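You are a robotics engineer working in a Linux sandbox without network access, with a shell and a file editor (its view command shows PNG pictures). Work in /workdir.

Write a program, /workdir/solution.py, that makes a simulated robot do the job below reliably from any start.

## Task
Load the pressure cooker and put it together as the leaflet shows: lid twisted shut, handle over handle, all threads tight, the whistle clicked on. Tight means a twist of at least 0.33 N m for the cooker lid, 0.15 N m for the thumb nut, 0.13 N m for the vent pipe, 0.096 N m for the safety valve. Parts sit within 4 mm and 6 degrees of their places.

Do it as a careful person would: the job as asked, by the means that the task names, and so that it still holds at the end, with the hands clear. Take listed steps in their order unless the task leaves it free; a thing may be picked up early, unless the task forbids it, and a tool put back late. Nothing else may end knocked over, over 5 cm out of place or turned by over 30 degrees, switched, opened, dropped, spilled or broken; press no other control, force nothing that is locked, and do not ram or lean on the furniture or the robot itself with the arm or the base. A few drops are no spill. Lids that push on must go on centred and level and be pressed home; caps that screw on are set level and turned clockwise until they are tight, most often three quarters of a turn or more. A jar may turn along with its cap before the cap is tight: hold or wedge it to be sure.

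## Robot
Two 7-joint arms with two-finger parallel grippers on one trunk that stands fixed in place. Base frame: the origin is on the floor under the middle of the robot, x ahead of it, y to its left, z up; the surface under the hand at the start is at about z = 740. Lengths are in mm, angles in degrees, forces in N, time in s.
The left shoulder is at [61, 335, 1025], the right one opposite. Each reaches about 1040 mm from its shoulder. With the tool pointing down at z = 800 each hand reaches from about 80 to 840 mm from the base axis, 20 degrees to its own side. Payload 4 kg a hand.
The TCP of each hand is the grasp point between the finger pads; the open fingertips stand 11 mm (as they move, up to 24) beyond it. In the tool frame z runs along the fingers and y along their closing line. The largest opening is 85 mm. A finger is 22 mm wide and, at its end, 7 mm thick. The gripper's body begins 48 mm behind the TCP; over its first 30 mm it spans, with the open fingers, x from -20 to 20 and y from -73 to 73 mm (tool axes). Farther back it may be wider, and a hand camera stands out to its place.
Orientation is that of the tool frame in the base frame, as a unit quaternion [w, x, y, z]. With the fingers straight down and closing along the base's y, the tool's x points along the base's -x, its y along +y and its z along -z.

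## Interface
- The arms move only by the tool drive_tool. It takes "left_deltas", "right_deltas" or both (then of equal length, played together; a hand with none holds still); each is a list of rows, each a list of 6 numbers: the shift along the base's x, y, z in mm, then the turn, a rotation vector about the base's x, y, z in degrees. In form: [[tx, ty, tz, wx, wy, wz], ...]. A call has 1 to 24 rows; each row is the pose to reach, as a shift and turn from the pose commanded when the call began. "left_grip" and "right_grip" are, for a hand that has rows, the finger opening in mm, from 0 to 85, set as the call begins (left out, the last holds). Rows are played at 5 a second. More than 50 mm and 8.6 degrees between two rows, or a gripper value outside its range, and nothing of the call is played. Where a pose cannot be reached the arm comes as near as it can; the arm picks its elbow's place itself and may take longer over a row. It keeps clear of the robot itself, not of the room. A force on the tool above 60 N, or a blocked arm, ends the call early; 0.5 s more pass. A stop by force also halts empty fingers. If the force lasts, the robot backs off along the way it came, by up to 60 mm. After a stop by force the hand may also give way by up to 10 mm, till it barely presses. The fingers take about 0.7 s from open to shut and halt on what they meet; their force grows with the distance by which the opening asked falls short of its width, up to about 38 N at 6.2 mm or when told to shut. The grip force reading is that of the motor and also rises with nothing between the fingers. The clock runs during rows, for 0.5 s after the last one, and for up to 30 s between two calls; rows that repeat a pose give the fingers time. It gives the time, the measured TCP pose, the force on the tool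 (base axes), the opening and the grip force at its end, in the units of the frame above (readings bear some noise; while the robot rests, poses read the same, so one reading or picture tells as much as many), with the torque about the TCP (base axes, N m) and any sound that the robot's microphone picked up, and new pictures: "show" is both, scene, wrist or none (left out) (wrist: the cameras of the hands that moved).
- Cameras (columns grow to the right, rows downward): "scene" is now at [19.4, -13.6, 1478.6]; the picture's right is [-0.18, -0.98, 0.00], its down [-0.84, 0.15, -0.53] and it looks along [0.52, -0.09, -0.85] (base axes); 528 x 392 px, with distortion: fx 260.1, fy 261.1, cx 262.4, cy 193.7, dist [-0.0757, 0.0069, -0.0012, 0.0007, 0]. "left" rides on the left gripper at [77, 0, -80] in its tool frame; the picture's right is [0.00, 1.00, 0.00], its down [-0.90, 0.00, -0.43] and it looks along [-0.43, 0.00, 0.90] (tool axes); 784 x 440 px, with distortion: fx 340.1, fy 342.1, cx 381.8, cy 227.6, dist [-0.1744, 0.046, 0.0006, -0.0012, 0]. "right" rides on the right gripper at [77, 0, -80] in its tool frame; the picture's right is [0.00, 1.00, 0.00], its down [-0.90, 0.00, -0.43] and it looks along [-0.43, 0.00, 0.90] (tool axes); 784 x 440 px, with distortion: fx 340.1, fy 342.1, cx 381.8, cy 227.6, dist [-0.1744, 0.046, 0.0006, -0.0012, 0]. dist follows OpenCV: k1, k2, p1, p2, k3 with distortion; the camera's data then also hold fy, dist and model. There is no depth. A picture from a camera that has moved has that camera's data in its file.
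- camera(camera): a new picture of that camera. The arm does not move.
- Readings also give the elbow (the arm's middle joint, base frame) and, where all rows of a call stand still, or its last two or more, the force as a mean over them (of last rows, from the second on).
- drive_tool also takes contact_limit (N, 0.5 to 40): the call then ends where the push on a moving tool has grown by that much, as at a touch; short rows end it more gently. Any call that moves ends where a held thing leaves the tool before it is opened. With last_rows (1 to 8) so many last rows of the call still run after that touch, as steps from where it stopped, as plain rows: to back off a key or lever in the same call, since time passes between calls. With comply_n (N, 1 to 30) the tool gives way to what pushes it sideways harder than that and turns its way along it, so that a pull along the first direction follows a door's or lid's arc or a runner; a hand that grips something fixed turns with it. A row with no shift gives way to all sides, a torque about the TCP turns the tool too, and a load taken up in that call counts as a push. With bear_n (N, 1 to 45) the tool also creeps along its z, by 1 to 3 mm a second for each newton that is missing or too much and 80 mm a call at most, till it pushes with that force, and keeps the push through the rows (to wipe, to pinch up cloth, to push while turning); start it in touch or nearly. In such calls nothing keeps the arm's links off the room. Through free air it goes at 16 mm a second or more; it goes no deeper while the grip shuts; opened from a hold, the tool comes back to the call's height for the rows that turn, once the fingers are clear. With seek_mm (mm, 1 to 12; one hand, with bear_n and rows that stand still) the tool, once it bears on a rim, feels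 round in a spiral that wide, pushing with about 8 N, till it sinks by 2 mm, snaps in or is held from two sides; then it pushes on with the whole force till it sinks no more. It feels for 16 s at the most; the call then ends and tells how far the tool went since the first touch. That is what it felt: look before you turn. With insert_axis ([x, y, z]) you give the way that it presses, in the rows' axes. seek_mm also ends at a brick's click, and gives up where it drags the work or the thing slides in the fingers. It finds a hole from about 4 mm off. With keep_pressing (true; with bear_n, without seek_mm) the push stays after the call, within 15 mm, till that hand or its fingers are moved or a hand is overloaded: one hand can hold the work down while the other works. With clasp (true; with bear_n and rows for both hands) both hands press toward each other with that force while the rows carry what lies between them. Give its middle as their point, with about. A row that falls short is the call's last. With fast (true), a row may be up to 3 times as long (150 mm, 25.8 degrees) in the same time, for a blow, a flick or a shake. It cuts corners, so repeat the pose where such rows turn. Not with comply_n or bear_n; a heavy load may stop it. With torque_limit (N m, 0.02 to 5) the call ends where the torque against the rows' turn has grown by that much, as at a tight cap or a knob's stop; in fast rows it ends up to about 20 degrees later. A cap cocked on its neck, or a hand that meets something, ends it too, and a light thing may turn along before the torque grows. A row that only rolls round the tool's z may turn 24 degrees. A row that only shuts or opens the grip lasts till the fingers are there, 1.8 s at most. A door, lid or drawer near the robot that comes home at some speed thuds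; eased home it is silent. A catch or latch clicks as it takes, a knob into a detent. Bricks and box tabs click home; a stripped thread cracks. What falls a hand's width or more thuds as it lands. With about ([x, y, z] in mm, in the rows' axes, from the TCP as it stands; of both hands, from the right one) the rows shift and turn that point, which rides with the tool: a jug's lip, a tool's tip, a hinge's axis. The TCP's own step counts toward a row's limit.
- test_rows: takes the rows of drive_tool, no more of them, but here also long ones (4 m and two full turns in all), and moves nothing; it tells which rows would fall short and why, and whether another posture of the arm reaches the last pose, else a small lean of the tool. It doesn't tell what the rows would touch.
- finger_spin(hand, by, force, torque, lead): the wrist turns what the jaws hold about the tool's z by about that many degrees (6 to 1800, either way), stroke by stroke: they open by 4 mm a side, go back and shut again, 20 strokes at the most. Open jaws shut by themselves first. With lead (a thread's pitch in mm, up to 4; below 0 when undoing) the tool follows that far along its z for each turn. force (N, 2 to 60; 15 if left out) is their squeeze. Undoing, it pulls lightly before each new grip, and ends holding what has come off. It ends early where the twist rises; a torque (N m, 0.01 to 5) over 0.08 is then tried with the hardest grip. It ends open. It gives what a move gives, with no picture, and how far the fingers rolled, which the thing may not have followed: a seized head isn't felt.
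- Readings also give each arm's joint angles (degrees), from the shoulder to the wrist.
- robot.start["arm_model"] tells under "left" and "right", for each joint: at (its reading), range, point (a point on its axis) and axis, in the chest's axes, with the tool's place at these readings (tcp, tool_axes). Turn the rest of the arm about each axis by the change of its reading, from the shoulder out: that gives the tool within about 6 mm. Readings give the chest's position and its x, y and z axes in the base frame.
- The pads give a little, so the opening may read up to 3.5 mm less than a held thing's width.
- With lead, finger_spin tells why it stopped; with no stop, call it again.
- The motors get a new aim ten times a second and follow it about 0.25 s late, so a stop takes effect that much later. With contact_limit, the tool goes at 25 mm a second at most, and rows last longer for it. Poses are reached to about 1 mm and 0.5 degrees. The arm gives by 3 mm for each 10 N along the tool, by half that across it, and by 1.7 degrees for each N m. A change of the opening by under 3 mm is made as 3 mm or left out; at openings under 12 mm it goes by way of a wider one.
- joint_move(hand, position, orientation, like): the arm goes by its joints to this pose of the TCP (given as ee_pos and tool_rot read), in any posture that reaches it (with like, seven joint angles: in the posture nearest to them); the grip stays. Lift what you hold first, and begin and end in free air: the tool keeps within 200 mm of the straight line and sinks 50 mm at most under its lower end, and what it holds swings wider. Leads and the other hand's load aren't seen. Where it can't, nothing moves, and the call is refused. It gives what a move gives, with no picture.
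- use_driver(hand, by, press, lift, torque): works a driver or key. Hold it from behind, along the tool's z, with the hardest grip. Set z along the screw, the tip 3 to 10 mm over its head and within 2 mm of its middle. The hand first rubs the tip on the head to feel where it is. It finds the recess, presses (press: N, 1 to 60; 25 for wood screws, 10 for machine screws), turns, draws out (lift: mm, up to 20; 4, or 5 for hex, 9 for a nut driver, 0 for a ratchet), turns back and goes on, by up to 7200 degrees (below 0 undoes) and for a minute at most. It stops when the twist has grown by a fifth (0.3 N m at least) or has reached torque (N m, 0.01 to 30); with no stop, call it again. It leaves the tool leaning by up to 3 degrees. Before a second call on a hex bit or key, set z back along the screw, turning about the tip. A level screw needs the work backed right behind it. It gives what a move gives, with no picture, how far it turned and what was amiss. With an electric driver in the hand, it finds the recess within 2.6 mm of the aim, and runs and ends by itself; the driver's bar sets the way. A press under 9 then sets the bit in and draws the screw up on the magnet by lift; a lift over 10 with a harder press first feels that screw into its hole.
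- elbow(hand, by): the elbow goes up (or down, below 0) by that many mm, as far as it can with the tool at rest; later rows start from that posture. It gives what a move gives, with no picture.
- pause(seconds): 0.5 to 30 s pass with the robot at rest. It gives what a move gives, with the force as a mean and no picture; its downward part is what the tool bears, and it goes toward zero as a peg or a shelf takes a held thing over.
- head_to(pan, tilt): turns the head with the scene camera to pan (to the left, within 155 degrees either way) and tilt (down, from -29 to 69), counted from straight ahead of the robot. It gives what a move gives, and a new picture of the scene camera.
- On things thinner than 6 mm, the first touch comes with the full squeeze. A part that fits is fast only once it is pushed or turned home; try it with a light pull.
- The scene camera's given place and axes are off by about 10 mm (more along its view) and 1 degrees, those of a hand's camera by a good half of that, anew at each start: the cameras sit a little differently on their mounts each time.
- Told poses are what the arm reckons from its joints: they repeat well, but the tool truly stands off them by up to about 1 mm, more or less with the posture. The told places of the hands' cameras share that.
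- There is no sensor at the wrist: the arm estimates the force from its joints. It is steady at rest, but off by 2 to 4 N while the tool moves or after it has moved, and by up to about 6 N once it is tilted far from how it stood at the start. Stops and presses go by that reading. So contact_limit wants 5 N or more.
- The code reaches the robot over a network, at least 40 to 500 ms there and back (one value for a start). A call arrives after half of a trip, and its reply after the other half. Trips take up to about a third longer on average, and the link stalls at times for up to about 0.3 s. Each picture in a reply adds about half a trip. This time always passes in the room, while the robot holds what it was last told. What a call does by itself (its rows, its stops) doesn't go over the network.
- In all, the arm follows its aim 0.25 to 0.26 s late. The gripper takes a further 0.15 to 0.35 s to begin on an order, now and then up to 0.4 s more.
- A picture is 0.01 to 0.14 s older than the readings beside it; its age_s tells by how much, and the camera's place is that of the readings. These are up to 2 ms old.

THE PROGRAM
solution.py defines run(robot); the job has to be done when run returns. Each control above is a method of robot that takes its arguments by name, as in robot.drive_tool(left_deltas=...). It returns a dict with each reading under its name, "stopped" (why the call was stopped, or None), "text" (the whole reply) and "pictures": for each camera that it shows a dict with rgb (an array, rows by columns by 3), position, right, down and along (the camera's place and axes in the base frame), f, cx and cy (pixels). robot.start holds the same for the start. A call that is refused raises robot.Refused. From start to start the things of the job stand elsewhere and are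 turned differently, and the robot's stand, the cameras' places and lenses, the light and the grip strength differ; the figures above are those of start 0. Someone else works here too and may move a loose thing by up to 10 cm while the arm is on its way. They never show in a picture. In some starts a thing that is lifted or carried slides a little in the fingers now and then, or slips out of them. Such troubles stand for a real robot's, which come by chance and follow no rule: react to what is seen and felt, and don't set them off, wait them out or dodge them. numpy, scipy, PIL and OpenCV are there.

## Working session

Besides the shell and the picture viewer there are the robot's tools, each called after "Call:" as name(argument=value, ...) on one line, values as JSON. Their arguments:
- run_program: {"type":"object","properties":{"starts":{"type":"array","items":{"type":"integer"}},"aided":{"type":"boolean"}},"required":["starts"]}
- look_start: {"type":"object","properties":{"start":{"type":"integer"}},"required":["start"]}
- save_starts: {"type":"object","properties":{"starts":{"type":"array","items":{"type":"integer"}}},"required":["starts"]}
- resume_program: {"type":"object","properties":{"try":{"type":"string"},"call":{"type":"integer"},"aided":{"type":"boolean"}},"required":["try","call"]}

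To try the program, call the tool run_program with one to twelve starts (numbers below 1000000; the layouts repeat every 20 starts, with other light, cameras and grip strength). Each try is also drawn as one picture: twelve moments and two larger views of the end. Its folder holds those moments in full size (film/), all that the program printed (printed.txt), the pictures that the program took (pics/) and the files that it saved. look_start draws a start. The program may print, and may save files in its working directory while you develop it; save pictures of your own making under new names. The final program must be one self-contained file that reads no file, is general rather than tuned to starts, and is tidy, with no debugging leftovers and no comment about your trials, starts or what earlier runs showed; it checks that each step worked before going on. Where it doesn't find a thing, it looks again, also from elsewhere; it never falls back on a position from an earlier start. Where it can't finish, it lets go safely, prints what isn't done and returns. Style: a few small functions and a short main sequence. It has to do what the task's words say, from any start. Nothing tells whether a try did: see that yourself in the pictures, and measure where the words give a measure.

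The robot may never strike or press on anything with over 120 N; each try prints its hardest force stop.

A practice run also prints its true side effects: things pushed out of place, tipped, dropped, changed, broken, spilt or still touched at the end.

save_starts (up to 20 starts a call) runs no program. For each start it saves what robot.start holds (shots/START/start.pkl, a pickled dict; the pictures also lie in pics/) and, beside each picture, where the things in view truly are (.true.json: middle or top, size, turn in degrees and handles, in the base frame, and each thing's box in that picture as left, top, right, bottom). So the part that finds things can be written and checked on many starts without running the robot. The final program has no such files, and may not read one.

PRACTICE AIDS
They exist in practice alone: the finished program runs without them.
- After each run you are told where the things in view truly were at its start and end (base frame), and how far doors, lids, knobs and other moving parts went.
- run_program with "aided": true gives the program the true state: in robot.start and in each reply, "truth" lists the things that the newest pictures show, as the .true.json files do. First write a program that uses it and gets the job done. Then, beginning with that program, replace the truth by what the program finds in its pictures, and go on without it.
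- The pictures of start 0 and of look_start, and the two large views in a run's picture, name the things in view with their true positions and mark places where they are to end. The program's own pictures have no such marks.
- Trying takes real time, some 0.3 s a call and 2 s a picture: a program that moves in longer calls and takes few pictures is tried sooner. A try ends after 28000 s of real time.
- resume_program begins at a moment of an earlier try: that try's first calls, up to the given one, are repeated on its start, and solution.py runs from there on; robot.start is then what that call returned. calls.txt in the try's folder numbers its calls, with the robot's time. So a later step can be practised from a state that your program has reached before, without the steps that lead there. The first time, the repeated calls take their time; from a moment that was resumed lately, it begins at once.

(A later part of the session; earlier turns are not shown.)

```bash
cd /workdir; cat dev/z7.py; cat dev/p6_find.py
```

```text
from sub import *
between('p6_find.py','def drag_clear(','def pick(','''def drag_clear(arm, part, middle):
    """Draws a flat part sideways off the tray's rim, under the shut fingertips."""
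    inward = np.sign((inv(part.pose) @ arm.tray)[1, 3]) * part.pose[:2, 1]
    way, easy = inward if ground(arm, part.pose) == TRAY else -inward, arm.easy_yaw(middle)
    height = part.pose[2, 3] + part.shape.top + FINGERTIP + 10
    arm.travel(level(middle, height, easy - wrap(easy - yaw(part.pose), 180)), grip=0)
    arm.lower(18, force=5)
    arm.drive([pose(*d * way) @ arm.aim for d in np.r_[0, 0, 0, 0, 4:25:4]], bear_n=8)


''')
sub('p6_find.py','''    view = locate(arm, part)
    grip = choose_grip(arm, part)
''','''    view = locate(arm, part)
    if part.shape is WASHER:
        part.pose = level(part.pose, facing=wrap(yaw(arm.tray), 90))
    grip = choose_grip(arm, part)
''')
sub('p6_find.py','''    if part.shape is HANDLE and clash(goal, part.opening, apply(arm.tray, TRAY_RIM.edges[:, :3])) > 0:
        drag_clear(arm, part, goal)
        raise Trouble("the handle lay against the tray's rim")
''','''    flat = part.shape is HANDLE or (part.shape is WASHER and part.pose[2, 3] < TRAY + 2)
    if flat and clash(goal, part.opening, apply(arm.tray, TRAY_RIM.edges[:, :3])) > 0:
        drag_clear(arm, part, goal)
        raise Trouble(f"the {part.name} lay against the tray's rim")
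''')
sub('p7_job.py',"WASHER, 38, 24.8,","WASHER, 38, 23.8,")


# ---------------------------------------------------------------- finding and picking

class Part:
    """A thing of the job: its look, its grips (hand poses in its own frame) and where it was last seen.

    looks holds the ways in which it may lie now; mistaken holds places where something else was taken for it.
    """

    def __init__(self, name, shape, opening, width, grips, floor=TRAY):
        self.name, self.shape, self.opening, self.width, self.grips, self.floor = name, shape, opening, width, grips, floor
        self.upright, self.pose, self.looks, self.tried, self.mistaken = shape, None, [], [], []


def around(step, y, z, first=0):
    return [pose(rz=a) @ pose(0, y, z) for a in range(first, first + 360, step)]


def others(arm, part):
    return [thing for thing in (arm.pot, *arm.things) if thing is not part and thing.pose is not None]


def spot(arm, view, part, near, radius):
    """The part's pose within radius of near, if the view shows it there; notes how it lies."""
    for other in others(arm, part):
        if near[2, 3] < TRAY + 11:
            view.hide_shape(other.shape, other.pose)
    fits = []
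    for shape in part.looks or [part.shape]:
        T, score = view.search(shape, level(near, facing=0), radius)
        score *= 1.3 if len(shape.tips) == 1 else 1
        for turn in (0, -2.5, 2.5) if shape.period == 360 else (0,):
            if score > .45:
                found, met = refine([view], shape, T @ pose(rz=turn))
                fits.append((score + .3 * met, shape, found))
    if fits:
        _, part.shape, T = max(fits, key=lambda fit: fit[0])
        return T


def survey(arm, parts):
    """Looks over the arm's side of the table until all of the parts have been seen."""
    middle = arm.pot.pose if arm.pot.pose is not None else pose(500)
    for x, y, z, facing in ((0, 190, 1120, 90), (0, 400, 1050, 90), (60, 230, 1080, 180), (-40, 0, 1100, 90), (-120, 300, 1080, 180)):
        if all(part.pose is not None for part in parts):
            break
        place = pose(middle[0, 3] + x, middle[1, 3] + y * arm.side, z, rz=facing * arm.side)
        view = arm.look(arm.within_reach(place), grip=85)
        for part in parts:
            if part.pose is None:
                for T in part.mistaken:
                    view.hide_shape(part.shape, T)
                part.pose = spot(arm, view, part, level(place, part.floor) @ pose(60), 340)


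def find_tray(arm, parts):
    """Finds the parts on the arm's side, and the tray on which most of them lie."""
    survey(arm, parts)
    seen = [part.pose[:2, 3] for part in parts if part.pose is not None]
    if not seen:
        raise Failure('the tray is not to be seen')
    near = pose(*np.mean(seen, 0), TABLE)
    view = arm.look(arm.within_reach(level(near, 1120, 90 * arm.side) @ pose(-110)))
    T = max((view.search(TRAY_RIM, near @ pose(rz=a), 110) for a in range(-90, 90, 2)), key=lambda fit: fit[1])[0]
    arm.tray = refine([view], TRAY_RIM, T)[0]


def ground(arm, T):
    """The height of the tray or the table under T."""
    trays = [tray for tray in (arm.tray, arm.other.tray) if tray is not None]
    return TRAY if any((abs(inv(tray) @ T)[:2, 3] < TRAY_RIM.edges[:, :2].max(0)).all() for tray in trays) else TABLE


def side_on(arm, T):
    """The yaw, from T's, that has the camera at T's side and is the easier on the wrist."""
    return 90 * np.sign(wrap(arm.easy_yaw(T) - yaw(T)))


def close_look(arm, part, aside=-.3):
    top, facing = part.pose @ pose(z=part.shape.top), None
    if part.shape.size > 100:
        top, facing, aside = top @ pose(25), yaw(top) + side_on(arm, top), aside / 3
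    places = [arm.vantage(top, more + 170 + min(1.5 * part.shape.size, 80), facing, aside) for more in (0, 50, 100, 150)]
    return arm.look(next((place for place in places if not arm.fouls(place)), places[-1]), grip=85)


def locate(arm, part):
    """Finds the part where it was last seen, or near there, or anywhere; gives the view that shows it."""
    for attempt in range(6):
        survey(arm, [part])
        if part.pose is None:
            break
        last, view = part.pose, close_look(arm, part, .3 if attempt % 2 else -.3)
        T = spot(arm, view, part, last, 15)
        if T is not None and view.met(part.shape, T) > .5:
            part.pose = T
            return view
        part.pose = spot(arm, view, part, level(last, part.floor), 140)
        if attempt > 1:
            part.pose = None
            part.mistaken.append(last)
    part.mistaken.clear()
    raise Elsewhere(f'the {part.name} is not to be seen')


def spare_grips(part, grips):
    """Ways to take a small part when something stands in the way of its usual grips."""
    if part.shape is WASHER:
        return around(15, 0, 22)
    if part.upright not in FALLEN:
        return []
    sides = grips if len(part.shape.tips) == 1 else around(10, 0, grips[0][2, 3])
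    return [pose(z=6.5) @ grip for grip in grips] + [grip @ pose(x) for grip in sides for x in (-6, 6)]


def choose_grip(arm, part):
    """The grip that is easy on the wrist, clear of other things and has not failed yet."""
    def cost(grip):
        hand = level(part.pose @ grip)
        return (abs(wrap(yaw(hand) - arm.easy_yaw(hand))) + 30 * max(0, clash(hand, part.opening, points) + 8)
                + 20 * max(0, arm.overreach(hand)) + sum(150 for facing in part.tried if abs(wrap(yaw(hand) - facing, 180)) < 25))

    points = np.vstack([apply(arm.tray, TRAY_RIM.edges[:, :3]),
                        *(apply(thing.pose, thing.shape.edges[:, :3]) for thing in others(arm, part))])
    grips = around(180, 0, 26.3) if len(part.shape.tips) == 1 else part.grips
    usual, spare = min(grips, key=cost), min(spare_grips(part, grips) or grips, key=cost)
    return usual if cost(usual) < cost(spare) + (220 if part.shape is WASHER else 50) else spare


def measure(arm, views, part):
    """Fixes the part's pose from two views; a level part is taken to stand on the nearest known surface."""
    seen = [part.pose, views[1].search(part.shape, part.pose, 10)[0]]
    T, met = refine(views, part.shape, part.pose, (5, 5, 5, *part.shape.sway, 5), reaches=(6, 6, 3, 2), seen=seen)
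    floor = part.floor if part.floor > TRAY and T[2, 3] > TRAY + 4 else ground(arm, T)
    if norm(lean(T)) < 2.5 and abs(T[2, 3] - floor) < 3:
        T, met = refine(views, part.shape, level(T, floor))
    if met < .4:
        raise Trouble(f'the {part.name} is not where it was')
    part.pose = T


def drag_clear(arm, part, middle):
    """Draws a flat part sideways off the tray's rim, under the shut fingertips."""
    inward = np.sign((inv(part.pose) @ arm.tray)[1, 3]) * part.pose[:2, 1]
    way, easy = inward if ground(arm, part.pose) == TRAY else -inward, arm.easy_yaw(middle)
    height = part.pose[2, 3] + part.shape.top + FINGERTIP + 10
    arm.travel(level(middle, height, easy - wrap(easy - yaw(part.pose), 180)), grip=0)
    arm.lower(18, force=5)
    arm.drive([pose(*d * way) @ arm.aim for d in np.r_[0, 0, 0, 0, 4:25:4]], bear_n=8)


def pick(arm, part):
    view = locate(arm, part)
    if part.shape is WASHER:
        part.pose = level(part.pose, facing=wrap(yaw(arm.tray), 90))
    grip = choose_grip(arm, part)
    if arm.overreach(level(part.pose @ grip)) > 0:
        raise Elsewhere(f'the {part.name} is out of reach')
    if part.looks and arm.fouls(level(part.pose @ grip), part.opening, -5):
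        raise Trouble(f'the {part.name} lies too near the pot')
    above = level(part.pose @ grip, part.pose[2, 3] + part.shape.top + 55 + min(part.shape.size / 2, 50))
    measure(arm, [view, arm.look(arm.within_reach(above), grip=part.opening)], part)
    goal = level(part.pose @ grip)
    goal[2, 3] = max(goal[2, 3], ground(arm, goal) + FINGERTIP - 1.5)
    flat = part.shape is HANDLE or (part.shape is WASHER and part.pose[2, 3] < TRAY + 2)
    if flat and clash(goal, part.opening, apply(arm.tray, TRAY_RIM.edges[:, :3])) > 0:
        drag_clear(arm, part, goal)
        raise Trouble(f"the {part.name} lay against the tray's rim")
    arm.settle(arm.within_reach(pose(z=part.shape.top + 4 + FINGERTIP - grip[2, 3]) @ goal))
    if not arm.move(pose(*(goal - arm.pose)[:3, 3]) @ arm.aim, step=4, contact_limit=6):
        short = (arm.pose - goal)[2, 3]
        if short > (6 if part.upright in FALLEN else 4):
            part.tried.append(yaw(goal))
            raise Trouble(f'the fingers met something at the {part.name}')
        arm.rise(2.5 if part.upright in FALLEN else 1)
    if abs(arm.grip(0) - part.width) > 3:
        part.tried.append(yaw(goal))
        arm.grip(part.opening)
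        raise Trouble(f'the {part.name} was not gripped')
    arm.part, arm.held = part, inv(level(goal, arm.pose[2, 3])) @ part.pose


def put_down(arm, place):
    """Sets what the hand holds down at this place."""
    part, goal = arm.part, place @ inv(arm.held)
    arm.travel(arm.within_reach(pose(z=30) @ goal))
    arm.move(pose(z=-12) @ goal, step=3, contact_limit=5)
    part.pose = place
    arm.grip(part.opening)
    arm.rise(60)


def quarter_turn(arm, waist):
    """Turns the part at the free place so that its x side comes up, taking it with the hand laid far over."""
    low, pivot = arm.free @ pose(-1.5, ry=66) @ pose(-11, 0, FINGERTIP), arm.free @ pose(z=waist)
    arm.travel(pose(z=45) @ low, grip=44)
    arm.settle(pose(z=6) @ low)
    arm.lower(10, step=1.5)
    arm.rise(1)
    arm.grip(0)
    turned = pivot @ pose(ry=-88) @ inv(pivot) @ arm.pose
    arm.go(pose(z=30) @ arm.aim, pose(z=30) @ turned, step=15)
    arm.go(pose(z=16 - waist) @ turned, step=5)
    arm.lower(12, step=1.5)
    arm.grip(38)
    arm.rise(45)


def fetch(arm, part):
    """Picks and lifts the part; one that has fallen over or is held by a spare grip is first stood on the free place."""
    for _ in range(3):
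        pick(arm, part)
        arm.rise(40)
        if part.upright not in FALLEN or (not part.shape.tips and abs(arm.held @ part.grips[0])[:3, 3].max() < 3):
            return
        put_down(arm, arm.free @ pose(rz=yaw(arm.held) - wrap(yaw(arm.held), part.shape.period or 1)))
        for waist in part.shape.tips:
            quarter_turn(arm, waist)
    raise Trouble(f'the {part.name} does not stand up')
```

Call:
resume_program(try="043_start142", call=347, aided=true)

```text
start 142: the program ran to its end; ended at 1146 s after 97 calls; force stops 0; side effects: none; picture: runs/047_start142/film.png
truly, at the start (base frame, mm): pressure cooker middle [484.0, 18.0, 805.0], turned -75.0 degrees; ring trivet middle [348.0, -214.0, 752.0], turned -94.0 degrees; dal pan middle [506.0, -252.0, 765.0], turned -94.0 degrees; rice pan middle [343.0, -372.0, 765.0], turned -94.0 degrees; pan cover middle [367.0, 251.0, 757.0], turned -85.0 degrees; gasket middle [506.0, -252.0, 755.0], turned -94.0 degrees; lid handle middle [603.0, 207.0, 758.0], turned 88.0 degrees; fibre washer middle [317.0, 450.0, 753.0], turned -85.0 degrees; fibre washer middle [321.0, 398.0, 753.0], turned -85.0 degrees; cooker lid middle [509.0, 378.0, 770.0], turned -175.0 degrees; thumb nut middle [370.0, 452.0, 750.0], turned -85.0 degrees; thumb nut middle [374.0, 400.0, 750.0], turned -85.0 degrees; vent pipe middle [546.0, -413.0, 760.0], turned -94.0 degrees; safety valve middle [312.0, 356.0, 752.0], turned 21.0 degrees; whistle weight middle [471.0, -408.0, 761.0], turned -94.0 degrees; cooker pans tray middle [438.0, -300.0, 746.0], turned -94.0 degrees
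truly, at the end (base frame, mm): pressure cooker middle [488.0, 14.0, 805.0], turned -82.0 degrees; lid handle middle [549.0, 25.0, 894.0], turned -81.0 degrees; fibre washer middle [299.0, 459.0, 745.0], turned -113.0 degrees; fibre washer middle [321.0, 398.0, 753.0], turned -85.0 degrees; cooker lid middle [453.0, 10.0, 883.0], turned -81.0 degrees; thumb nut middle [538.0, 24.0, 907.0], turned 67.0 degrees; thumb nut middle [488.0, 16.0, 907.0], turned 169.0 degrees; vent pipe middle [546.0, -413.0, 760.0], turned -94.0 degrees; safety valve middle [312.0, 356.0, 752.0], turned 21.0 degrees; whistle weight middle [471.0, -407.0, 761.0], turned -94.0 degrees; cooker lid tray middle [452.0, 341.0, 746.0], turned -85.0 degrees; cooker pans tray middle [438.0, -300.0, 746.0], turned -94.0 degrees
the washer lay against the tray's rim
the washer lay against the tray's rim
the washer lay against the tray's rim
the washer lay against the tray's rim
the washer lay against the tray's rim
the washer lay against the tray's rim
the washer lay against the tray's rim
the washer lay against the tray's rim
the washer could not be put in place
```

```bash
cd /workdir; cat dev/p5_arm.py dev/p7_job.py
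```

```text
# ---------------------------------------------------------------- moving

def clash(hand, opening, points):
    """How deep the hand reaches into things that stand up to these points; below zero, it is clear of them."""
    x, y, z = apply(inv(hand), points).T
    boxes = (-11, 11, opening / 2 + 8, -FINGERTIP), (-19, 19, opening / 2 + 27, 15), (-40, 40, 75, 45), (-100, 65, 45, 75)
    return max(np.min([x - x0, x1 - x, half - abs(y), z - low], 0).max() for x0, x1, half, low in boxes)


class Arm:
    def __init__(self, robot, name, pot, things):
        self.robot, self.name, self.pot, self.things = robot, name, pot, things
        self.side = 1 if name == 'left' else -1
        self.shoulder = np.array([61., 335. * self.side, 1025.])
        self.mount, self.tint, self.heard = np.eye(4), 1., ''
        self.other = self.tray = self.free = self.part = self.held = None
        self.read(robot.start)

    def read(self, reply):
        def get(key):
            return np.array(reply[f'{self.name}_{key}'], float)

        self.pose = pose(*get('ee_pos'))
        self.pose[:3, :3] = Rotation.from_quat(np.roll(get('tool_rot'), -1)).as_matrix() @ FLIP
        self.aim, self.width, self.joints = self.pose, float(get('gripper_width')), get('joint angles')
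        self.force, self.torque = get('contact_force'), get('torque')
        self.heard += ' '.join(line for line in reply['text'].split('\n') if line.startswith('heard'))
        return reply

    def bearing(self, T):
        return heading(T[:3, 3] - self.shoulder)

    def easy_yaw(self, T):
        """The yaw at T that puts the wrist in the middle of its range."""
        return self.bearing(T) + 180

    def overreach(self, T):
        return norm(apply(T, [0, 0, WRIST]) - self.shoulder) - REACH

    def within_reach(self, T):
        back = pose(rz=self.bearing(T))[:3, 0] * -3
        for _ in range(100):
            if self.overreach(T) < -4:
                break
            T = pose(*back) @ T
        return T

    def drive(self, path, grip=None, **options):
        """Plays one row for each pose; tells whether they were played to their end."""
        aim = self.aim
        options[self.name + '_deltas'] = [[*(T - aim)[:3, 3].tolist(), *rotvec(T[:3, :3] @ aim[:3, :3].T).tolist()] for T in path]
        if grip is not None:
            options[self.name + '_grip'] = float(grip)
        reply = self.read(self.robot.drive_tool(**options))
        whole = not reply['stopped'] and 'short by' not in reply['text']
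        if whole and norm((path[-1] - self.pose)[:3, 3]) < 4:
            self.aim = path[-1]
        if self.part and (self.width < self.part.width - 3 or 'left the tool' in reply['text']):
            name, self.part = self.part.name, None
            raise Trouble(f'the {name} slipped from the fingers')
        return whole

    def move(self, *goals, step=45., swing=8., rest=0, **options):
        """Goes in straight lines through the goals, turning the way that the wrist allows."""
        path, start, roll = [], self.aim, self.joints[6]
        for goal in goals:
            spin = wrap(yaw(goal) - yaw(start))
            roll -= self.side * (spin - wrap(self.bearing(goal) - self.bearing(start)))
            if abs(roll) > 190:
                spin, roll = spin + 360 * self.side * np.sign(roll), wrap(roll)
            way, tilt = (goal - start)[:3, 3], lean(goal) - lean(start)
            rows = int(np.ceil(max(1, norm(way) / step, np.hypot(spin, norm(tilt)) / swing)))
            path += [pose(*start[:3, 3] + t * way, *lean(start) + t * tilt) @ pose(rz=yaw(start) + t * spin)
                     for t in np.arange(1, rows + 1) / rows]
            start = goal
        path += [start] * rest
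        return all(self.drive(path[i:i + 24], **options) for i in range(0, len(path), 24))

    def go(self, *goals, **options):
        if not self.move(*goals, **options):
            raise Trouble(f'the {self.name} arm did not get where it was sent')

    def fouls(self, T, opening=85, margin=8):
        """Whether the hand would come too near the pot at T."""
        return self.pot.pose is not None and clash(T, opening, apply(self.pot.pose, self.pot.shape.edges[:, :3])) > -margin

    def travel(self, goal, **options):
        """Goes up, across and down; over everything if the way is long or leads past the pot."""
        def raised(T):
            return self.within_reach(pose(z=max(0, height - T[2, 3])) @ T)

        height, way = min(TRAVEL, max(self.aim[2, 3], goal[2, 3])), apart(self.aim, goal)
        if way > 150 or (way > 20 and not self.part and any(self.fouls(level(T, height), margin=25) for T in (self.aim, goal))):
            height = TRAVEL
        stops = [raised(T) for T in (self.aim, goal) if T[2, 3] < height - 1]
        self.go(*stops, goal, step=30 if self.part else 45, rest=1, **options)

    def settle(self, goal):
        """Goes to the goal and takes out what the arm falls short by."""
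        self.travel(goal)
        for _ in range(2):
            if norm((goal - self.pose)[:3, 3]) > .25:
                self.go(pose(*(goal - self.pose)[:3, 3]) @ self.aim)

    def rise(self, by, **options):
        return self.move(self.within_reach(pose(z=by) @ self.aim), step=25, **options)

    def lower(self, by, force=6, step=2.):
        """Goes down until it touches, by so much at most."""
        return not self.move(pose(z=-by) @ self.aim, step=step, contact_limit=force)

    def grip(self, opening):
        if opening:
            self.part = None
        self.move(self.aim, grip=opening)
        return self.width

    def park(self):
        """Goes out of the way, and back to an easy posture."""
        goal = pose(400, 400 * self.side, 1080, rz=120 * self.side)
        if apart(self.aim, goal) < 3 and abs((self.aim - goal)[2, 3]) < 3:
            return
        if self.aim[2, 3] < TRAVEL:
            self.move(self.within_reach(level(self.aim, TRAVEL)), step=25)
        if self.joints[6] < 0 or abs(self.joints[2]) > 45 or not self.move(goal):
            turn = np.roll(Rotation.from_matrix(goal[:3, :3] @ FLIP).as_quat(), 1)
            with suppress(self.robot.Refused):
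                self.read(self.robot.joint_move(hand=self.name, position=goal[:3, 3].tolist(), orientation=turn.tolist(),
                                                like=[-10, 12, 0, 85, 0, 85, 50]))
            self.move(goal)

    def vantage(self, target, distance, facing=None, aside=0., pitch=0.):
        """A pose from which the camera has the target well in view."""
        facing = self.easy_yaw(target) if facing is None else facing
        out = pose(rz=self.bearing(target))[:3, 1]
        sight = np.array([.3, aside, -.95])
        for away in range(0, 41, 4):
            T = pose(*target[:3, 3], *-away * out) @ pose(rz=facing) @ pose(ry=-pitch) @ pose(*-distance * sight / norm(sight) - CAMERA)
            if self.overreach(T) < -8:
                break
        return self.within_reach(T)

    def look(self, place=None, **options):
        """Takes a picture, from place if one is given, and measures anew how a held part lies in the hand."""
        if place is not None:
            self.travel(place, **options)
        view = View(self.robot.camera(camera=self.name)['pictures'][self.name], self.mount, self.tint)
        view.hide_fingers(self.pose, self.width)
        if self.part:
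            self.held = refit(view, self.part.shape.in_hand, self.pose, self.held)
            view.hide_shape(self.part.shape, self.pose @ self.held, 5)
        return view


# ---------------------------------------------------------------- the steps

def track(views, pot):
    T, met = refine(views, pot.shape, pot.pose, (5, 5, .02, .02, .02, 1), reaches=(10, 5, 3, 2))
    if met < .4:
        raise Trouble('the pot is not where it was')
    pot.pose = T


def carry(arm, seat, facing=None):
    """The hand's pose that has the held part at seat; a round part is turned so that the hand has this yaw."""
    return (seat if facing is None else level(seat, facing=facing + yaw(arm.held))) @ inv(arm.held)


def align(arm, place, *shifts):
    """Looks at the pot from each shift of the hand's pose place(), fixing both it and the held part."""
    views = []
    for shift in shifts:
        goal = place()
        views.append(arm.look(arm.within_reach(pose(*level(goal)[:3, :3] @ shift) @ goal)))
        track(views, arm.pot)


def inspect(arm, part, seat):
    """Checks that the part sits at seat on the pot, and gives where it does."""
    pot, spread = arm.pot, (5, 5, 5, *part.shape.sway, 5) if 20 < part.shape.size < 88 else FLAT
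    for aside in (0, -.6, .6):
        view = close_look(arm, pot, aside)
        track([view], pot)
        best, score = view.search(part.shape, pot.pose @ seat, 6)
        T, met = max((refine([view], part.shape, start, spread) for start in (best, pot.pose @ seat)), key=lambda fit: fit[1])
        found, seen = inv(pot.pose) @ T, met > .4 and (score > .45 or part.shape.size > 20)
        if seen and apart(found, seat) < 4 and abs((found - seat)[2, 3]) < 5 and norm(lean(found)) < 6:
            return found
    part.pose = T if seen else None
    raise Trouble(f'the {part.name} does not sit right')


def load(arm, pan, height, tilt, short, slide):
    """Lowers a pan into the pot, leaning the hand so that its body clears the wall.

    The low edge of its foot dips in short of its place, and slides over before it is set down.
    """
    def seat():
        return level(pot.pose @ pot.stack, TABLE + height, facing)

    def leaning(angle):
        return seat() @ pose(0, 51) @ pose(rx=-angle) @ pose(0, -51)

    pot, facing = arm.pot, arm.easy_yaw(arm.pot.pose)
    align(arm, lambda: carry(arm, level(seat(), 880), facing), (40, 30, 30), (0, 0, 0))
    hand, inward = inv(arm.held @ pose(rz=-yaw(arm.held))), seat()[:2, 1]
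    above = pose(*-short * inward, 8) @ leaning(tilt) @ hand
    arm.go(level(seat(), 900 - hand[2, 3]) @ hand, step=20, contact_limit=8)
    arm.go(above, step=10, swing=3, contact_limit=8)
    arm.settle(above)
    arm.go(pose(z=-4.5) @ arm.aim, pose(*slide * inward, -5) @ arm.aim, step=1.5)
    arm.lower(6, force=5)
    arm.grip(13)
    if pan.shape is DAL:
        for k in (.33, .67, 1):
            rim = apply(leaning(tilt * (1 - k)), [0, -56, 42])
            arm.move(pose(*rim, rz=facing) @ pose(rx=-tilt - k * 12) @ pose(0, 6, 16), step=4, swing=2, contact_limit=8)
    arm.move(arm.aim @ pose(z=30), step=15)
    arm.move(level(seat(), 960), step=30)
    pot.stack = pose(*.7 * inspect(arm, pan, pose(z=height))[:2, 3])


def lay(arm, part, height):
    """Lays the cover or the gasket down level."""
    def place(z=880):
        return carry(arm, level(pot.pose @ offset, z), facing)

    pot, facing = arm.pot, arm.easy_yaw(arm.pot.pose)
    offset = pot.stack if part.shape is COVER else np.eye(4)
    align(arm, place, (35, 30 + arm.held[1, 3] / 2, 35))
    arm.look(place())
    arm.settle(place(TABLE + height + 10))
    arm.lower(14, force=5)
    arm.grip(part.width + 10)
    arm.rise(80)
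    if part.shape is GASKET:
        pot.shape = SEALED_POT
    inspect(arm, part, pose(z=height))


def set_lid(arm, lid):
    """Sets the lid on, turned back from the pot's handle so that its lugs pass the flange."""
    pot, seat = arm.pot, pose(z=.8, rz=LID_OPEN) @ LID_SEAT
    view = arm.look(pose(z=25) @ carry(arm, pot.pose @ seat))
    T, met = refine([view], HANDLE_END, pot.pose, (5, 5, .02, .02, .02, .02))
    log('  handle check', (T - pot.pose)[:3, 3], met)
    if met < .4 or apart(T, pot.pose) > 4:
        raise Trouble('the pot is not where it was')
    arm.settle(pose(z=17) @ carry(arm, pot.pose @ seat))
    arm.lower(22, step=2.5)
    if (arm.pose @ arm.held - pot.pose @ seat)[2, 3] > 3:
        raise Trouble('the lid does not go down')
    arm.grip(lid.opening)
    arm.rise(50)
    pot.pose, pot.shape = pot.pose @ pose(rz=LID_OPEN), SHUT_POT


def pot_heading(arm):
    """Finds the lid, and gives the heading of the pot's own handle under it."""
    views = [locate(arm, arm.pot), close_look(arm, arm.pot, .6)]
    T = arm.pot.pose @ pose(rz=best_turn(views, HANDLE_END, arm.pot.pose, range(-55, 21)))
    T, met = refine(views, HANDLE_END, T, (.02, .02, .02, .02, .02, 3))
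    log('  heading met', met)
    return yaw(T)


def take_lid(arm, grip):
    goal = arm.pot.pose @ LID_SEAT @ grip
    arm.travel(pose(z=40) @ goal, grip=43)
    arm.go(goal, step=5, contact_limit=8)
    arm.grip(0)


def turn_lid(arm, angle):
    """Turns the lid clockwise by its bracket, bearing down on it."""
    pot, grip = arm.pot, pose(79, 0, 44, rz=180)
    take_lid(arm, grip)
    arm.drive([pot.pose @ pose(rz=-a) @ LID_SEAT @ grip for a in np.r_[0, 0, np.linspace(0, angle, 16)]], bear_n=22)
    pot.pose = level(arm.pose @ inv(grip), TABLE)
    log('  torque', arm.torque[2] + np.cross((arm.pose - pot.pose)[:3, 3], arm.force)[2] / 1000)
    arm.grip(43)
    arm.rise(60)


def reseat_lid(arm, lid):
    take_lid(arm, pose(z=1) @ lid.grips[0])
    arm.rise(12)
    arm.lower(17)
    arm.grip(43)
    arm.rise(50)


def shut_lid(arm, lid):
    """Twists until the pot turns along; pressed onto the table, it takes well over the lid's tight twist to do so.

    A lid that runs past the pot's handle has caught late: it is turned back and seated anew.
    """
    after = pot_heading(arm)
    for _ in range(5):
        before = after
        turn_lid(arm, max(0, wrap(yaw(arm.pot.pose) - before)) + 6)
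        after = pot_heading(arm)
        offset = wrap(yaw(arm.pot.pose) - after)
        log('shut', before, after, yaw(arm.pot.pose), [(t['name'], t['yaw']) for t in arm.robot.truth if 'cooker' in t['name']])
        if offset < -3.5:
            turn_lid(arm, offset - LID_OPEN)
            reseat_lid(arm, lid)
            after = pot_heading(arm)
        elif offset < 4 and wrap(before - after) > 2.5:
            return
    raise Failure('the lid is not shut tight')


MISSES = [(0, 0), *((s * x, s * y) for x, y in ((.9, 0), (.5, .8), (-.5, .8), (1.8, 0), (1.4, .9), (-1.4, .9), (0, 1.7), (2.6, 0))
                    for s in (1, -1))]


def slip_on(arm, seat, top, depth):
    """Lowers the held part onto a stud whose top stands so high over seat, and feels round until it sinks by depth.

    The camera cannot tell whether a small part has slid up or down in the fingers, so that is felt on the stud first.
    """
    def place():
        return carry(arm, pot.pose @ seat, None if arm.part.shape is HANDLE else yaw(pot.pose) + side_on(arm, pot.pose))

    def touch(x, y):
        arm.settle(pose(z=top + 4.5) @ place() @ pose(x, y))
        arm.lower(top + 7.5, step=1.5)
        log('  slip', (x, y), 'gap %.1f' % (arm.pose - place())[2, 3], arm.force, (inv(place()) @ arm.pose)[:3, 3])
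        return (arm.pose - place())[2, 3]

    pot, slid = arm.pot, 0
    if arm.part.shape is HANDLE:
        align(arm, place, (apply(inv(place()) @ pot.pose, [70, 0, 0])[0] + 35, 55, 70))
        arm.look(pose(z=top + 6) @ place())
    else:
        align(arm, place, (0, 0, top + 30), (0, 0, top + 5))
        slid = touch(0, 3) - top
        arm.rise(3)
    if abs(slid) > 1.3:
        arm.held, slid = pose(z=-slid) @ arm.held, 0
        arm.look()
    for miss in MISSES:
        if touch(*miss) < top + slid - depth:
            return
        arm.rise(3)
    raise Trouble(f'the {arm.part.name} does not go onto its stud')


def mount_handle(arm, handle):
    """Sets the handle on its studs; if it lies too aslant in the hand for that, it is first laid flat at the free place."""
    def strain(place):
        hand = place @ inv(arm.held)
        return abs(wrap(yaw(hand) - arm.easy_yaw(hand))) + 20 * max(0, arm.overreach(hand) + 5)

    if norm(lean(arm.held)) > 2.5 and arm.overreach(pose(z=28) @ carry(arm, arm.pot.pose @ HANDLE_SEAT)) > -3:
        put_down(arm, min((level(arm.free, TRAY, a) @ pose(-12) for a in range(0, 360, 20)), key=strain))
        fetch(arm, handle)
    slip_on(arm, HANDLE_SEAT, 23, 18)
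    arm.grip(42)
    arm.rise(50)
    arm.pot.shape = HANDLED_POT
    inspect(arm, handle, HANDLE_SEAT)


def drop_washer(arm, washer, seat):
    slip_on(arm, seat, 13.3, 3)
    arm.grip(33)
    arm.rise(40)
    inspect(arm, washer, seat)


def screw(arm, part, seat, torque):
    """Runs the part down its thread with a light grip, then tightens it with a hard one; if it binds early, it is undone."""
    def spin(by, force, torque):
        reply = arm.read(arm.robot.finger_spin(hand=arm.name, by=by, force=force, torque=torque, lead=float(1.25 * np.sign(by))))
        log('  spin', by, force, torque, reply['fingers rolled'], (reply['stopped'] or '')[-30:], fmt(arm.pose), arm.joints[[2, 6]])
        if 'nothing' in (reply['stopped'] or ''):
            raise Trouble(f'the {part.name} has come off')
        turns.append(float(reply['fingers rolled']) / 360)
        return 'torque' in (reply['stopped'] or '')

    top, depth, thread = (10.3, 2.1, 4.7) if part.shape is NUT else (10.2, 3.5, 2.2)
    slip_on(arm, seat, top, depth)
    arm.part, turns = None, []
    tight = any(spin(1800, 10, .06) and any(spin(12, 60, torque) for _ in range(3)) for _ in range(8))
    log('  screwed', tight, 'turns %.1f' % sum(turns))
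    if not tight or sum(turns) < thread:
        for _ in range(4):
            spin(-1800, 30, 1)
            if arm.width < part.width + 3:
                arm.part = part
                raise Trouble(f'the {part.name} did not run down its thread')
        raise Failure(f'the {part.name} is stuck on its thread')
    arm.grip(38)
    arm.park()


def press(arm, force):
    """Pushes down step by step until a snap is heard or the force is reached."""
    for _ in range(force // 2):
        if 'snap' not in arm.heard and arm.force[2] < force:
            arm.move(pose(z=-2) @ arm.aim)
            log('  press', fmt(arm.pose), arm.force)


def click_on(arm, whistle):
    """Pushes the whistle on; if that takes more than the grip bears, it is pressed home under the shut fingertips."""
    seat = LID_SEAT @ pose(z=57.3)
    arm.heard = ''
    slip_on(arm, seat, 17.8, 8)
    press(arm, 16)
    arm.grip(38)
    arm.rise(40)
    if 'snap' not in arm.heard:
        arm.grip(0)
        arm.lower(40)
        press(arm, 48)
        arm.rise(40)
    inspect(arm, whistle, seat)
    if 'snap' not in arm.heard:
        raise Failure('the whistle has not clicked')


def withdraw(arm):
    """Backs off, and puts back what the hand still holds."""
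    arm.rise(40)
    if arm.part:
        put_down(arm, arm.part.pose)


def fit(arm, part, step, *details):
    """Picks the part and does its step. After trouble it tries anew, if need be with the other arm."""
    for attempt in range(8):
        try:
            arm.other.park()
            if attempt:
                withdraw(arm)
                arm.park()
            if attempt or step is set_lid:
                locate(arm, arm.pot)
            fetch(arm, part)
            step(arm, part, *details)
            arm.things.remove(part)
            return
        except Trouble as trouble:
            print(trouble)
            part.looks = [part.upright, *FALLEN[part.upright]] if part.upright in FALLEN else []
            arm = arm.other if isinstance(trouble, Elsewhere) else arm
    raise Failure(f'the {part.name} could not be put in place')


CALIBRATION = (-100, 320, 0, 0), (-90, 210, .35, -15), (-30, 200, -.3, 10), (30, 300, 0, -20), (90, 210, .3, 0), (100, 320, -.4, 10)


def get_bearings(arm):
    """Finds the pot with the head's camera and calibrates the hand's camera on it."""
    for tilt in (55, 48, 62):
        view = View(arm.robot.head_to(pan=0, tilt=tilt)['pictures']['scene'], np.eye(4))
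        T = view.search(POT, pose(500, 0, TABLE), 300)[0]
        top = T @ pose(z=125)
        views = [arm.look(arm.vantage(top, distance, arm.easy_yaw(top) + arm.side * turn, aside, pitch), grip=85)
                 for turn, distance, aside, pitch in CALIBRATION]
        mount, T, met = calibrate(views, T)
        if met > .65:
            arm.mount, arm.tint, arm.pot.pose = mount, steel_tint(views, T), level(T, TABLE)
            return
        arm.park()
    raise Trouble('the pot is not to be seen')


def bring_near(left, right):
    """Drags the empty pot by its rim until each hand can reach its places over the lid."""
    pot = left.pot
    for _ in range(4):
        goal = pot.pose
        for arm, place in 2 * ((left, pose(116, -12, 225)), (right, pose(z=255))):
            goal = arm.within_reach(goal @ place) @ inv(place)
        if apart(goal, pot.pose) < 8:
            return
        way = heading((inv(pot.pose) @ goal)[:3, 3])
        pot.grips = [pose(rz=way) @ pose(81, 0, 141.5, rz=a) for a in (-90, 90)]
        try:
            pick(left, pot)
            left.move(pose(*(goal - pot.pose)[:2, 3]) @ left.aim, step=6)
            pot.pose = level(left.pose @ left.held, TABLE)
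        except Trouble as trouble:
            print(trouble)
        left.grip(pot.opening)
        left.rise(50)
        locate(left, pot)
    raise Trouble('the pot is out of reach')


def run(robot):
    pot = Part('pot', POT, 30, 12, [], TABLE)
    pot.stack = np.eye(4)
    trivet = Part('trivet', TRIVET, 20, 3.6, around(90, -53.5, 30, 45))
    dal = Part('dal pan', DAL, 20, 4.3, around(15, -53.5, 54))
    rice = Part('rice pan', RICE, 20, 4.3, around(15, -53.5, 54))
    cover = Part('cover', COVER, 40, 21.6, around(15, 0, 36))
    gasket = Part('gasket', GASKET, 24, 8.8, around(90, -82.6, 24, 45), 752)
    lid = Part('lid', LID, 44, 29, [pose(z=52, rz=225)])
    handle = Part('handle', HANDLE, 45, 28.1, [pose(12, 0, 25.5, rz=a) for a in (0, 180)], 752)
    nuts = [Part('thumb nut', NUT, 38, 24, around(15, 0, 26.3)) for _ in range(2)]
    washers = [Part('washer', WASHER, 38, 23.8, around(180, 0, 19, 90), 752) for _ in range(2)]
    valve = Part('safety valve', VALVE, 36, 21, around(60, 0, 26.3))
    vent = Part('vent pipe', VENT, 36, 21, around(60, 0, 26.3))
    whistle = Part('whistle', WHISTLE, 38, 26, around(15, 0, 31))
    lefts, rights = [cover, lid, *washers, *nuts, valve, handle], [dal, gasket, rice, trivet, whistle, vent]
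    things = lefts + rights
    left, right = Arm(robot, 'left', pot, things), Arm(robot, 'right', pot, things)
    left.other, right.other = right, left
    try:
        left.park()
        right.park()
        get_bearings(left)
        find_tray(left, lefts)
        bring_near(left, right)
        left.park()
        get_bearings(right)
        find_tray(right, rights)
        fit(right, trivet, load, 4, 22, 2.5, 3)
        fit(right, dal, load, 16, 14, 2.5, 3.6)
        fit(right, rice, load, 54, 2, .9, 0)
        fit(left, cover, lay, 92)
        fit(right, gasket, lay, 125)
        fit(left, lid, set_lid)
        shut_lid(left, lid)
        left.free, right.free = level(lid.pose, TRAY, 110), level(trivet.pose, TRAY, -110)
        fit(left, handle, mount_handle)
        fit(left, nuts[0], screw, LID_SEAT @ pose(54, 0, 43), .22)
        fit(left, nuts[1], screw, LID_SEAT @ pose(104, 0, 43), .22)
        fit(left, washers[0], drop_washer, LID_SEAT @ pose(0, 0, 39))
        fit(left, washers[1], drop_washer, LID_SEAT @ pose(*BOSS, 28.5))
        fit(left, valve, screw, LID_SEAT @ pose(*BOSS, 31.5), .14)
        fit(right, vent, screw, LID_SEAT @ pose(0, 0, 42), .19)
        fit(right, whistle, click_on)
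    except (Failure, robot.Refused) as failure:
        print(f'Stopped, as {failure}. Not done:', ', '.join(thing.name for thing in things))
    for arm in left, right:
        for leave in withdraw, Arm.park:
            with suppress(Failure, robot.Refused):
                leave(arm)
```

```bash
cd /workdir; cat runs/047_start142/dev.txt | cut -c1-220 | head -80; ls runs/047_start142 runs/047_start142/pics | head -60
```

```text
  locate 6 [435.7 6.9 856.7] y9.3 t0.0 err [ 0.5 -0.3 -0.3] 0.3 met 0.89
== washer #6 t975
  measure [8, 10] [298.5 462.4 744.0] y1.0 t0.0 err [-0.5  0.4 -0. ] met 0.91 0.83
  lower #12 True [298.4 461.7 771.0] y-179.1 t0.2 [-0.2  0.4  1.8]
  !pick #13: the washer lay against the tray's rim
  locate 18 [435.7 6.9 856.7] y9.3 t0.0 err [ 0.5 -0.2 -0.3] 0.3 met 0.88
  measure [20, 22] [298.7 462.1 744.0] y1.0 t0.0 err [-0.3  0.1 -0. ] met 0.91 0.83
  lower #24 True [298.7 462.4 771.0] y-179.0 t0.2 [-0.3 -0.7  1.7]
  !pick #25: the washer lay against the tray's rim
  locate 30 [435.5 6.8 856.7] y9.3 t0.0 err [ 0.3 -0.4 -0.3] 0.3 met 0.88
  measure [32, 34] [298.7 461.8 744.0] y1.0 t0.0 err [-0.3  0.8 -0. ] met 0.89 0.85
  lower #36 True [298.7 461.9 771.0] y-178.9 t0.3 [0.6 0.  1.6]
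  !pick #37: the washer lay against the tray's rim
  locate 42 [435.6 6.9 856.7] y9.3 t0.0 err [ 0.4 -0.3 -0.3] 0.3 met 0.89
  measure [44, 46] [298.5 461.4 744.0] y1.0 t0.0 err [-0.5  0.4 -0. ] met 0.89 0.82
  lower #48 True [298.0 461.2 770.9] y-179.1 t0.2 [0.9 0.4 1.6]
  !pick #49: the washer lay against the tray's rim
  locate 54 [435.5 6.9 856.7] y9.3 t0.0 err [ 0.3 -0.2 -0.3] 0.3 met 0.88
  measure [56, 58] [298.8 460.7 744.0] y1.0 t0.0 err [-0.2  0.7 -0. ] met 0.86 0.74
  lower #60 True [299.1 460.7 771.0] y-179.1 t0.3 [0.6 0.4 2.8]
  !pick #61: the washer lay against the tray's rim
  locate 66 [435.5 6.7 856.7] y9.3 t0.0 err [ 0.3 -0.5 -0.3] 0.3 met 0.87
  measure [68, 70] [298.9 460.2 744.0] y1.0 t0.0 err [-0.1  0.2 -0. ] met 0.91 0.85
  lower #72 True [299.6 460.3 770.8] y-179.0 t0.3 [-0.5 -0.2  1.9]
  !pick #73: the washer lay against the tray's rim
  locate 78 [435.7 6.8 856.7] y9.3 t0.0 err [ 0.4 -0.4 -0.3] 0.3 met 0.88
  measure [80, 82] [299.0 460.0 744.0] y1.0 t0.0 err [-0.  1. -0.] met 0.89 0.89
  lower #84 True [298.9 459.7 771.0] y-179.0 t0.3 [-0.1  0.   1.6]
  !pick #85: the washer lay against the tray's rim
  locate 90 [435.7 6.8 856.7] y9.3 t0.0 err [ 0.5 -0.4 -0.3] 0.3 met 0.88
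  measure [92, 94] [299.0 459.9 744.0] y1.0 t0.0 err [ 0.   0.9 -0. ] met 0.86 0.85
  lower #96 True [298.9 460.1 770.9] y-179.1 t0.2 [-0.4  1.1  2.5]
  !pick #97: the washer lay against the tray's rim
runs/047_start142:
calls.txt
dev.txt
film
film.png
log.txt
pics
printed.txt
solution.py
v0006.pkl
v0008.pkl
v0010.pkl
v0018.pkl
v0020.pkl
v0022.pkl
v0030.pkl
v0032.pkl
v0034.pkl
v0042.pkl
v0044.pkl
v0046.pkl
v0054.pkl
v0056.pkl
v0058.pkl
v0066.pkl
v0068.pkl
v0070.pkl
v0078.pkl
v0080.pkl
v0082.pkl
v0090.pkl
v0092.pkl
v0094.pkl

runs/047_start142/pics:
402_left.json
402_left.png
404_left.json
404_left.png
406_left.json
406_left.png
414_left.json
414_left.png
416_left.json
416_left.png
418_left.json
418_left.png
426_left.json
426_left.png
428_left.json
428_left.png
431_left.json
431_left.png
439_left.json
439_left.png
441_left.json
441_left.png
443_left.json
443_left.png
451_left.json
```

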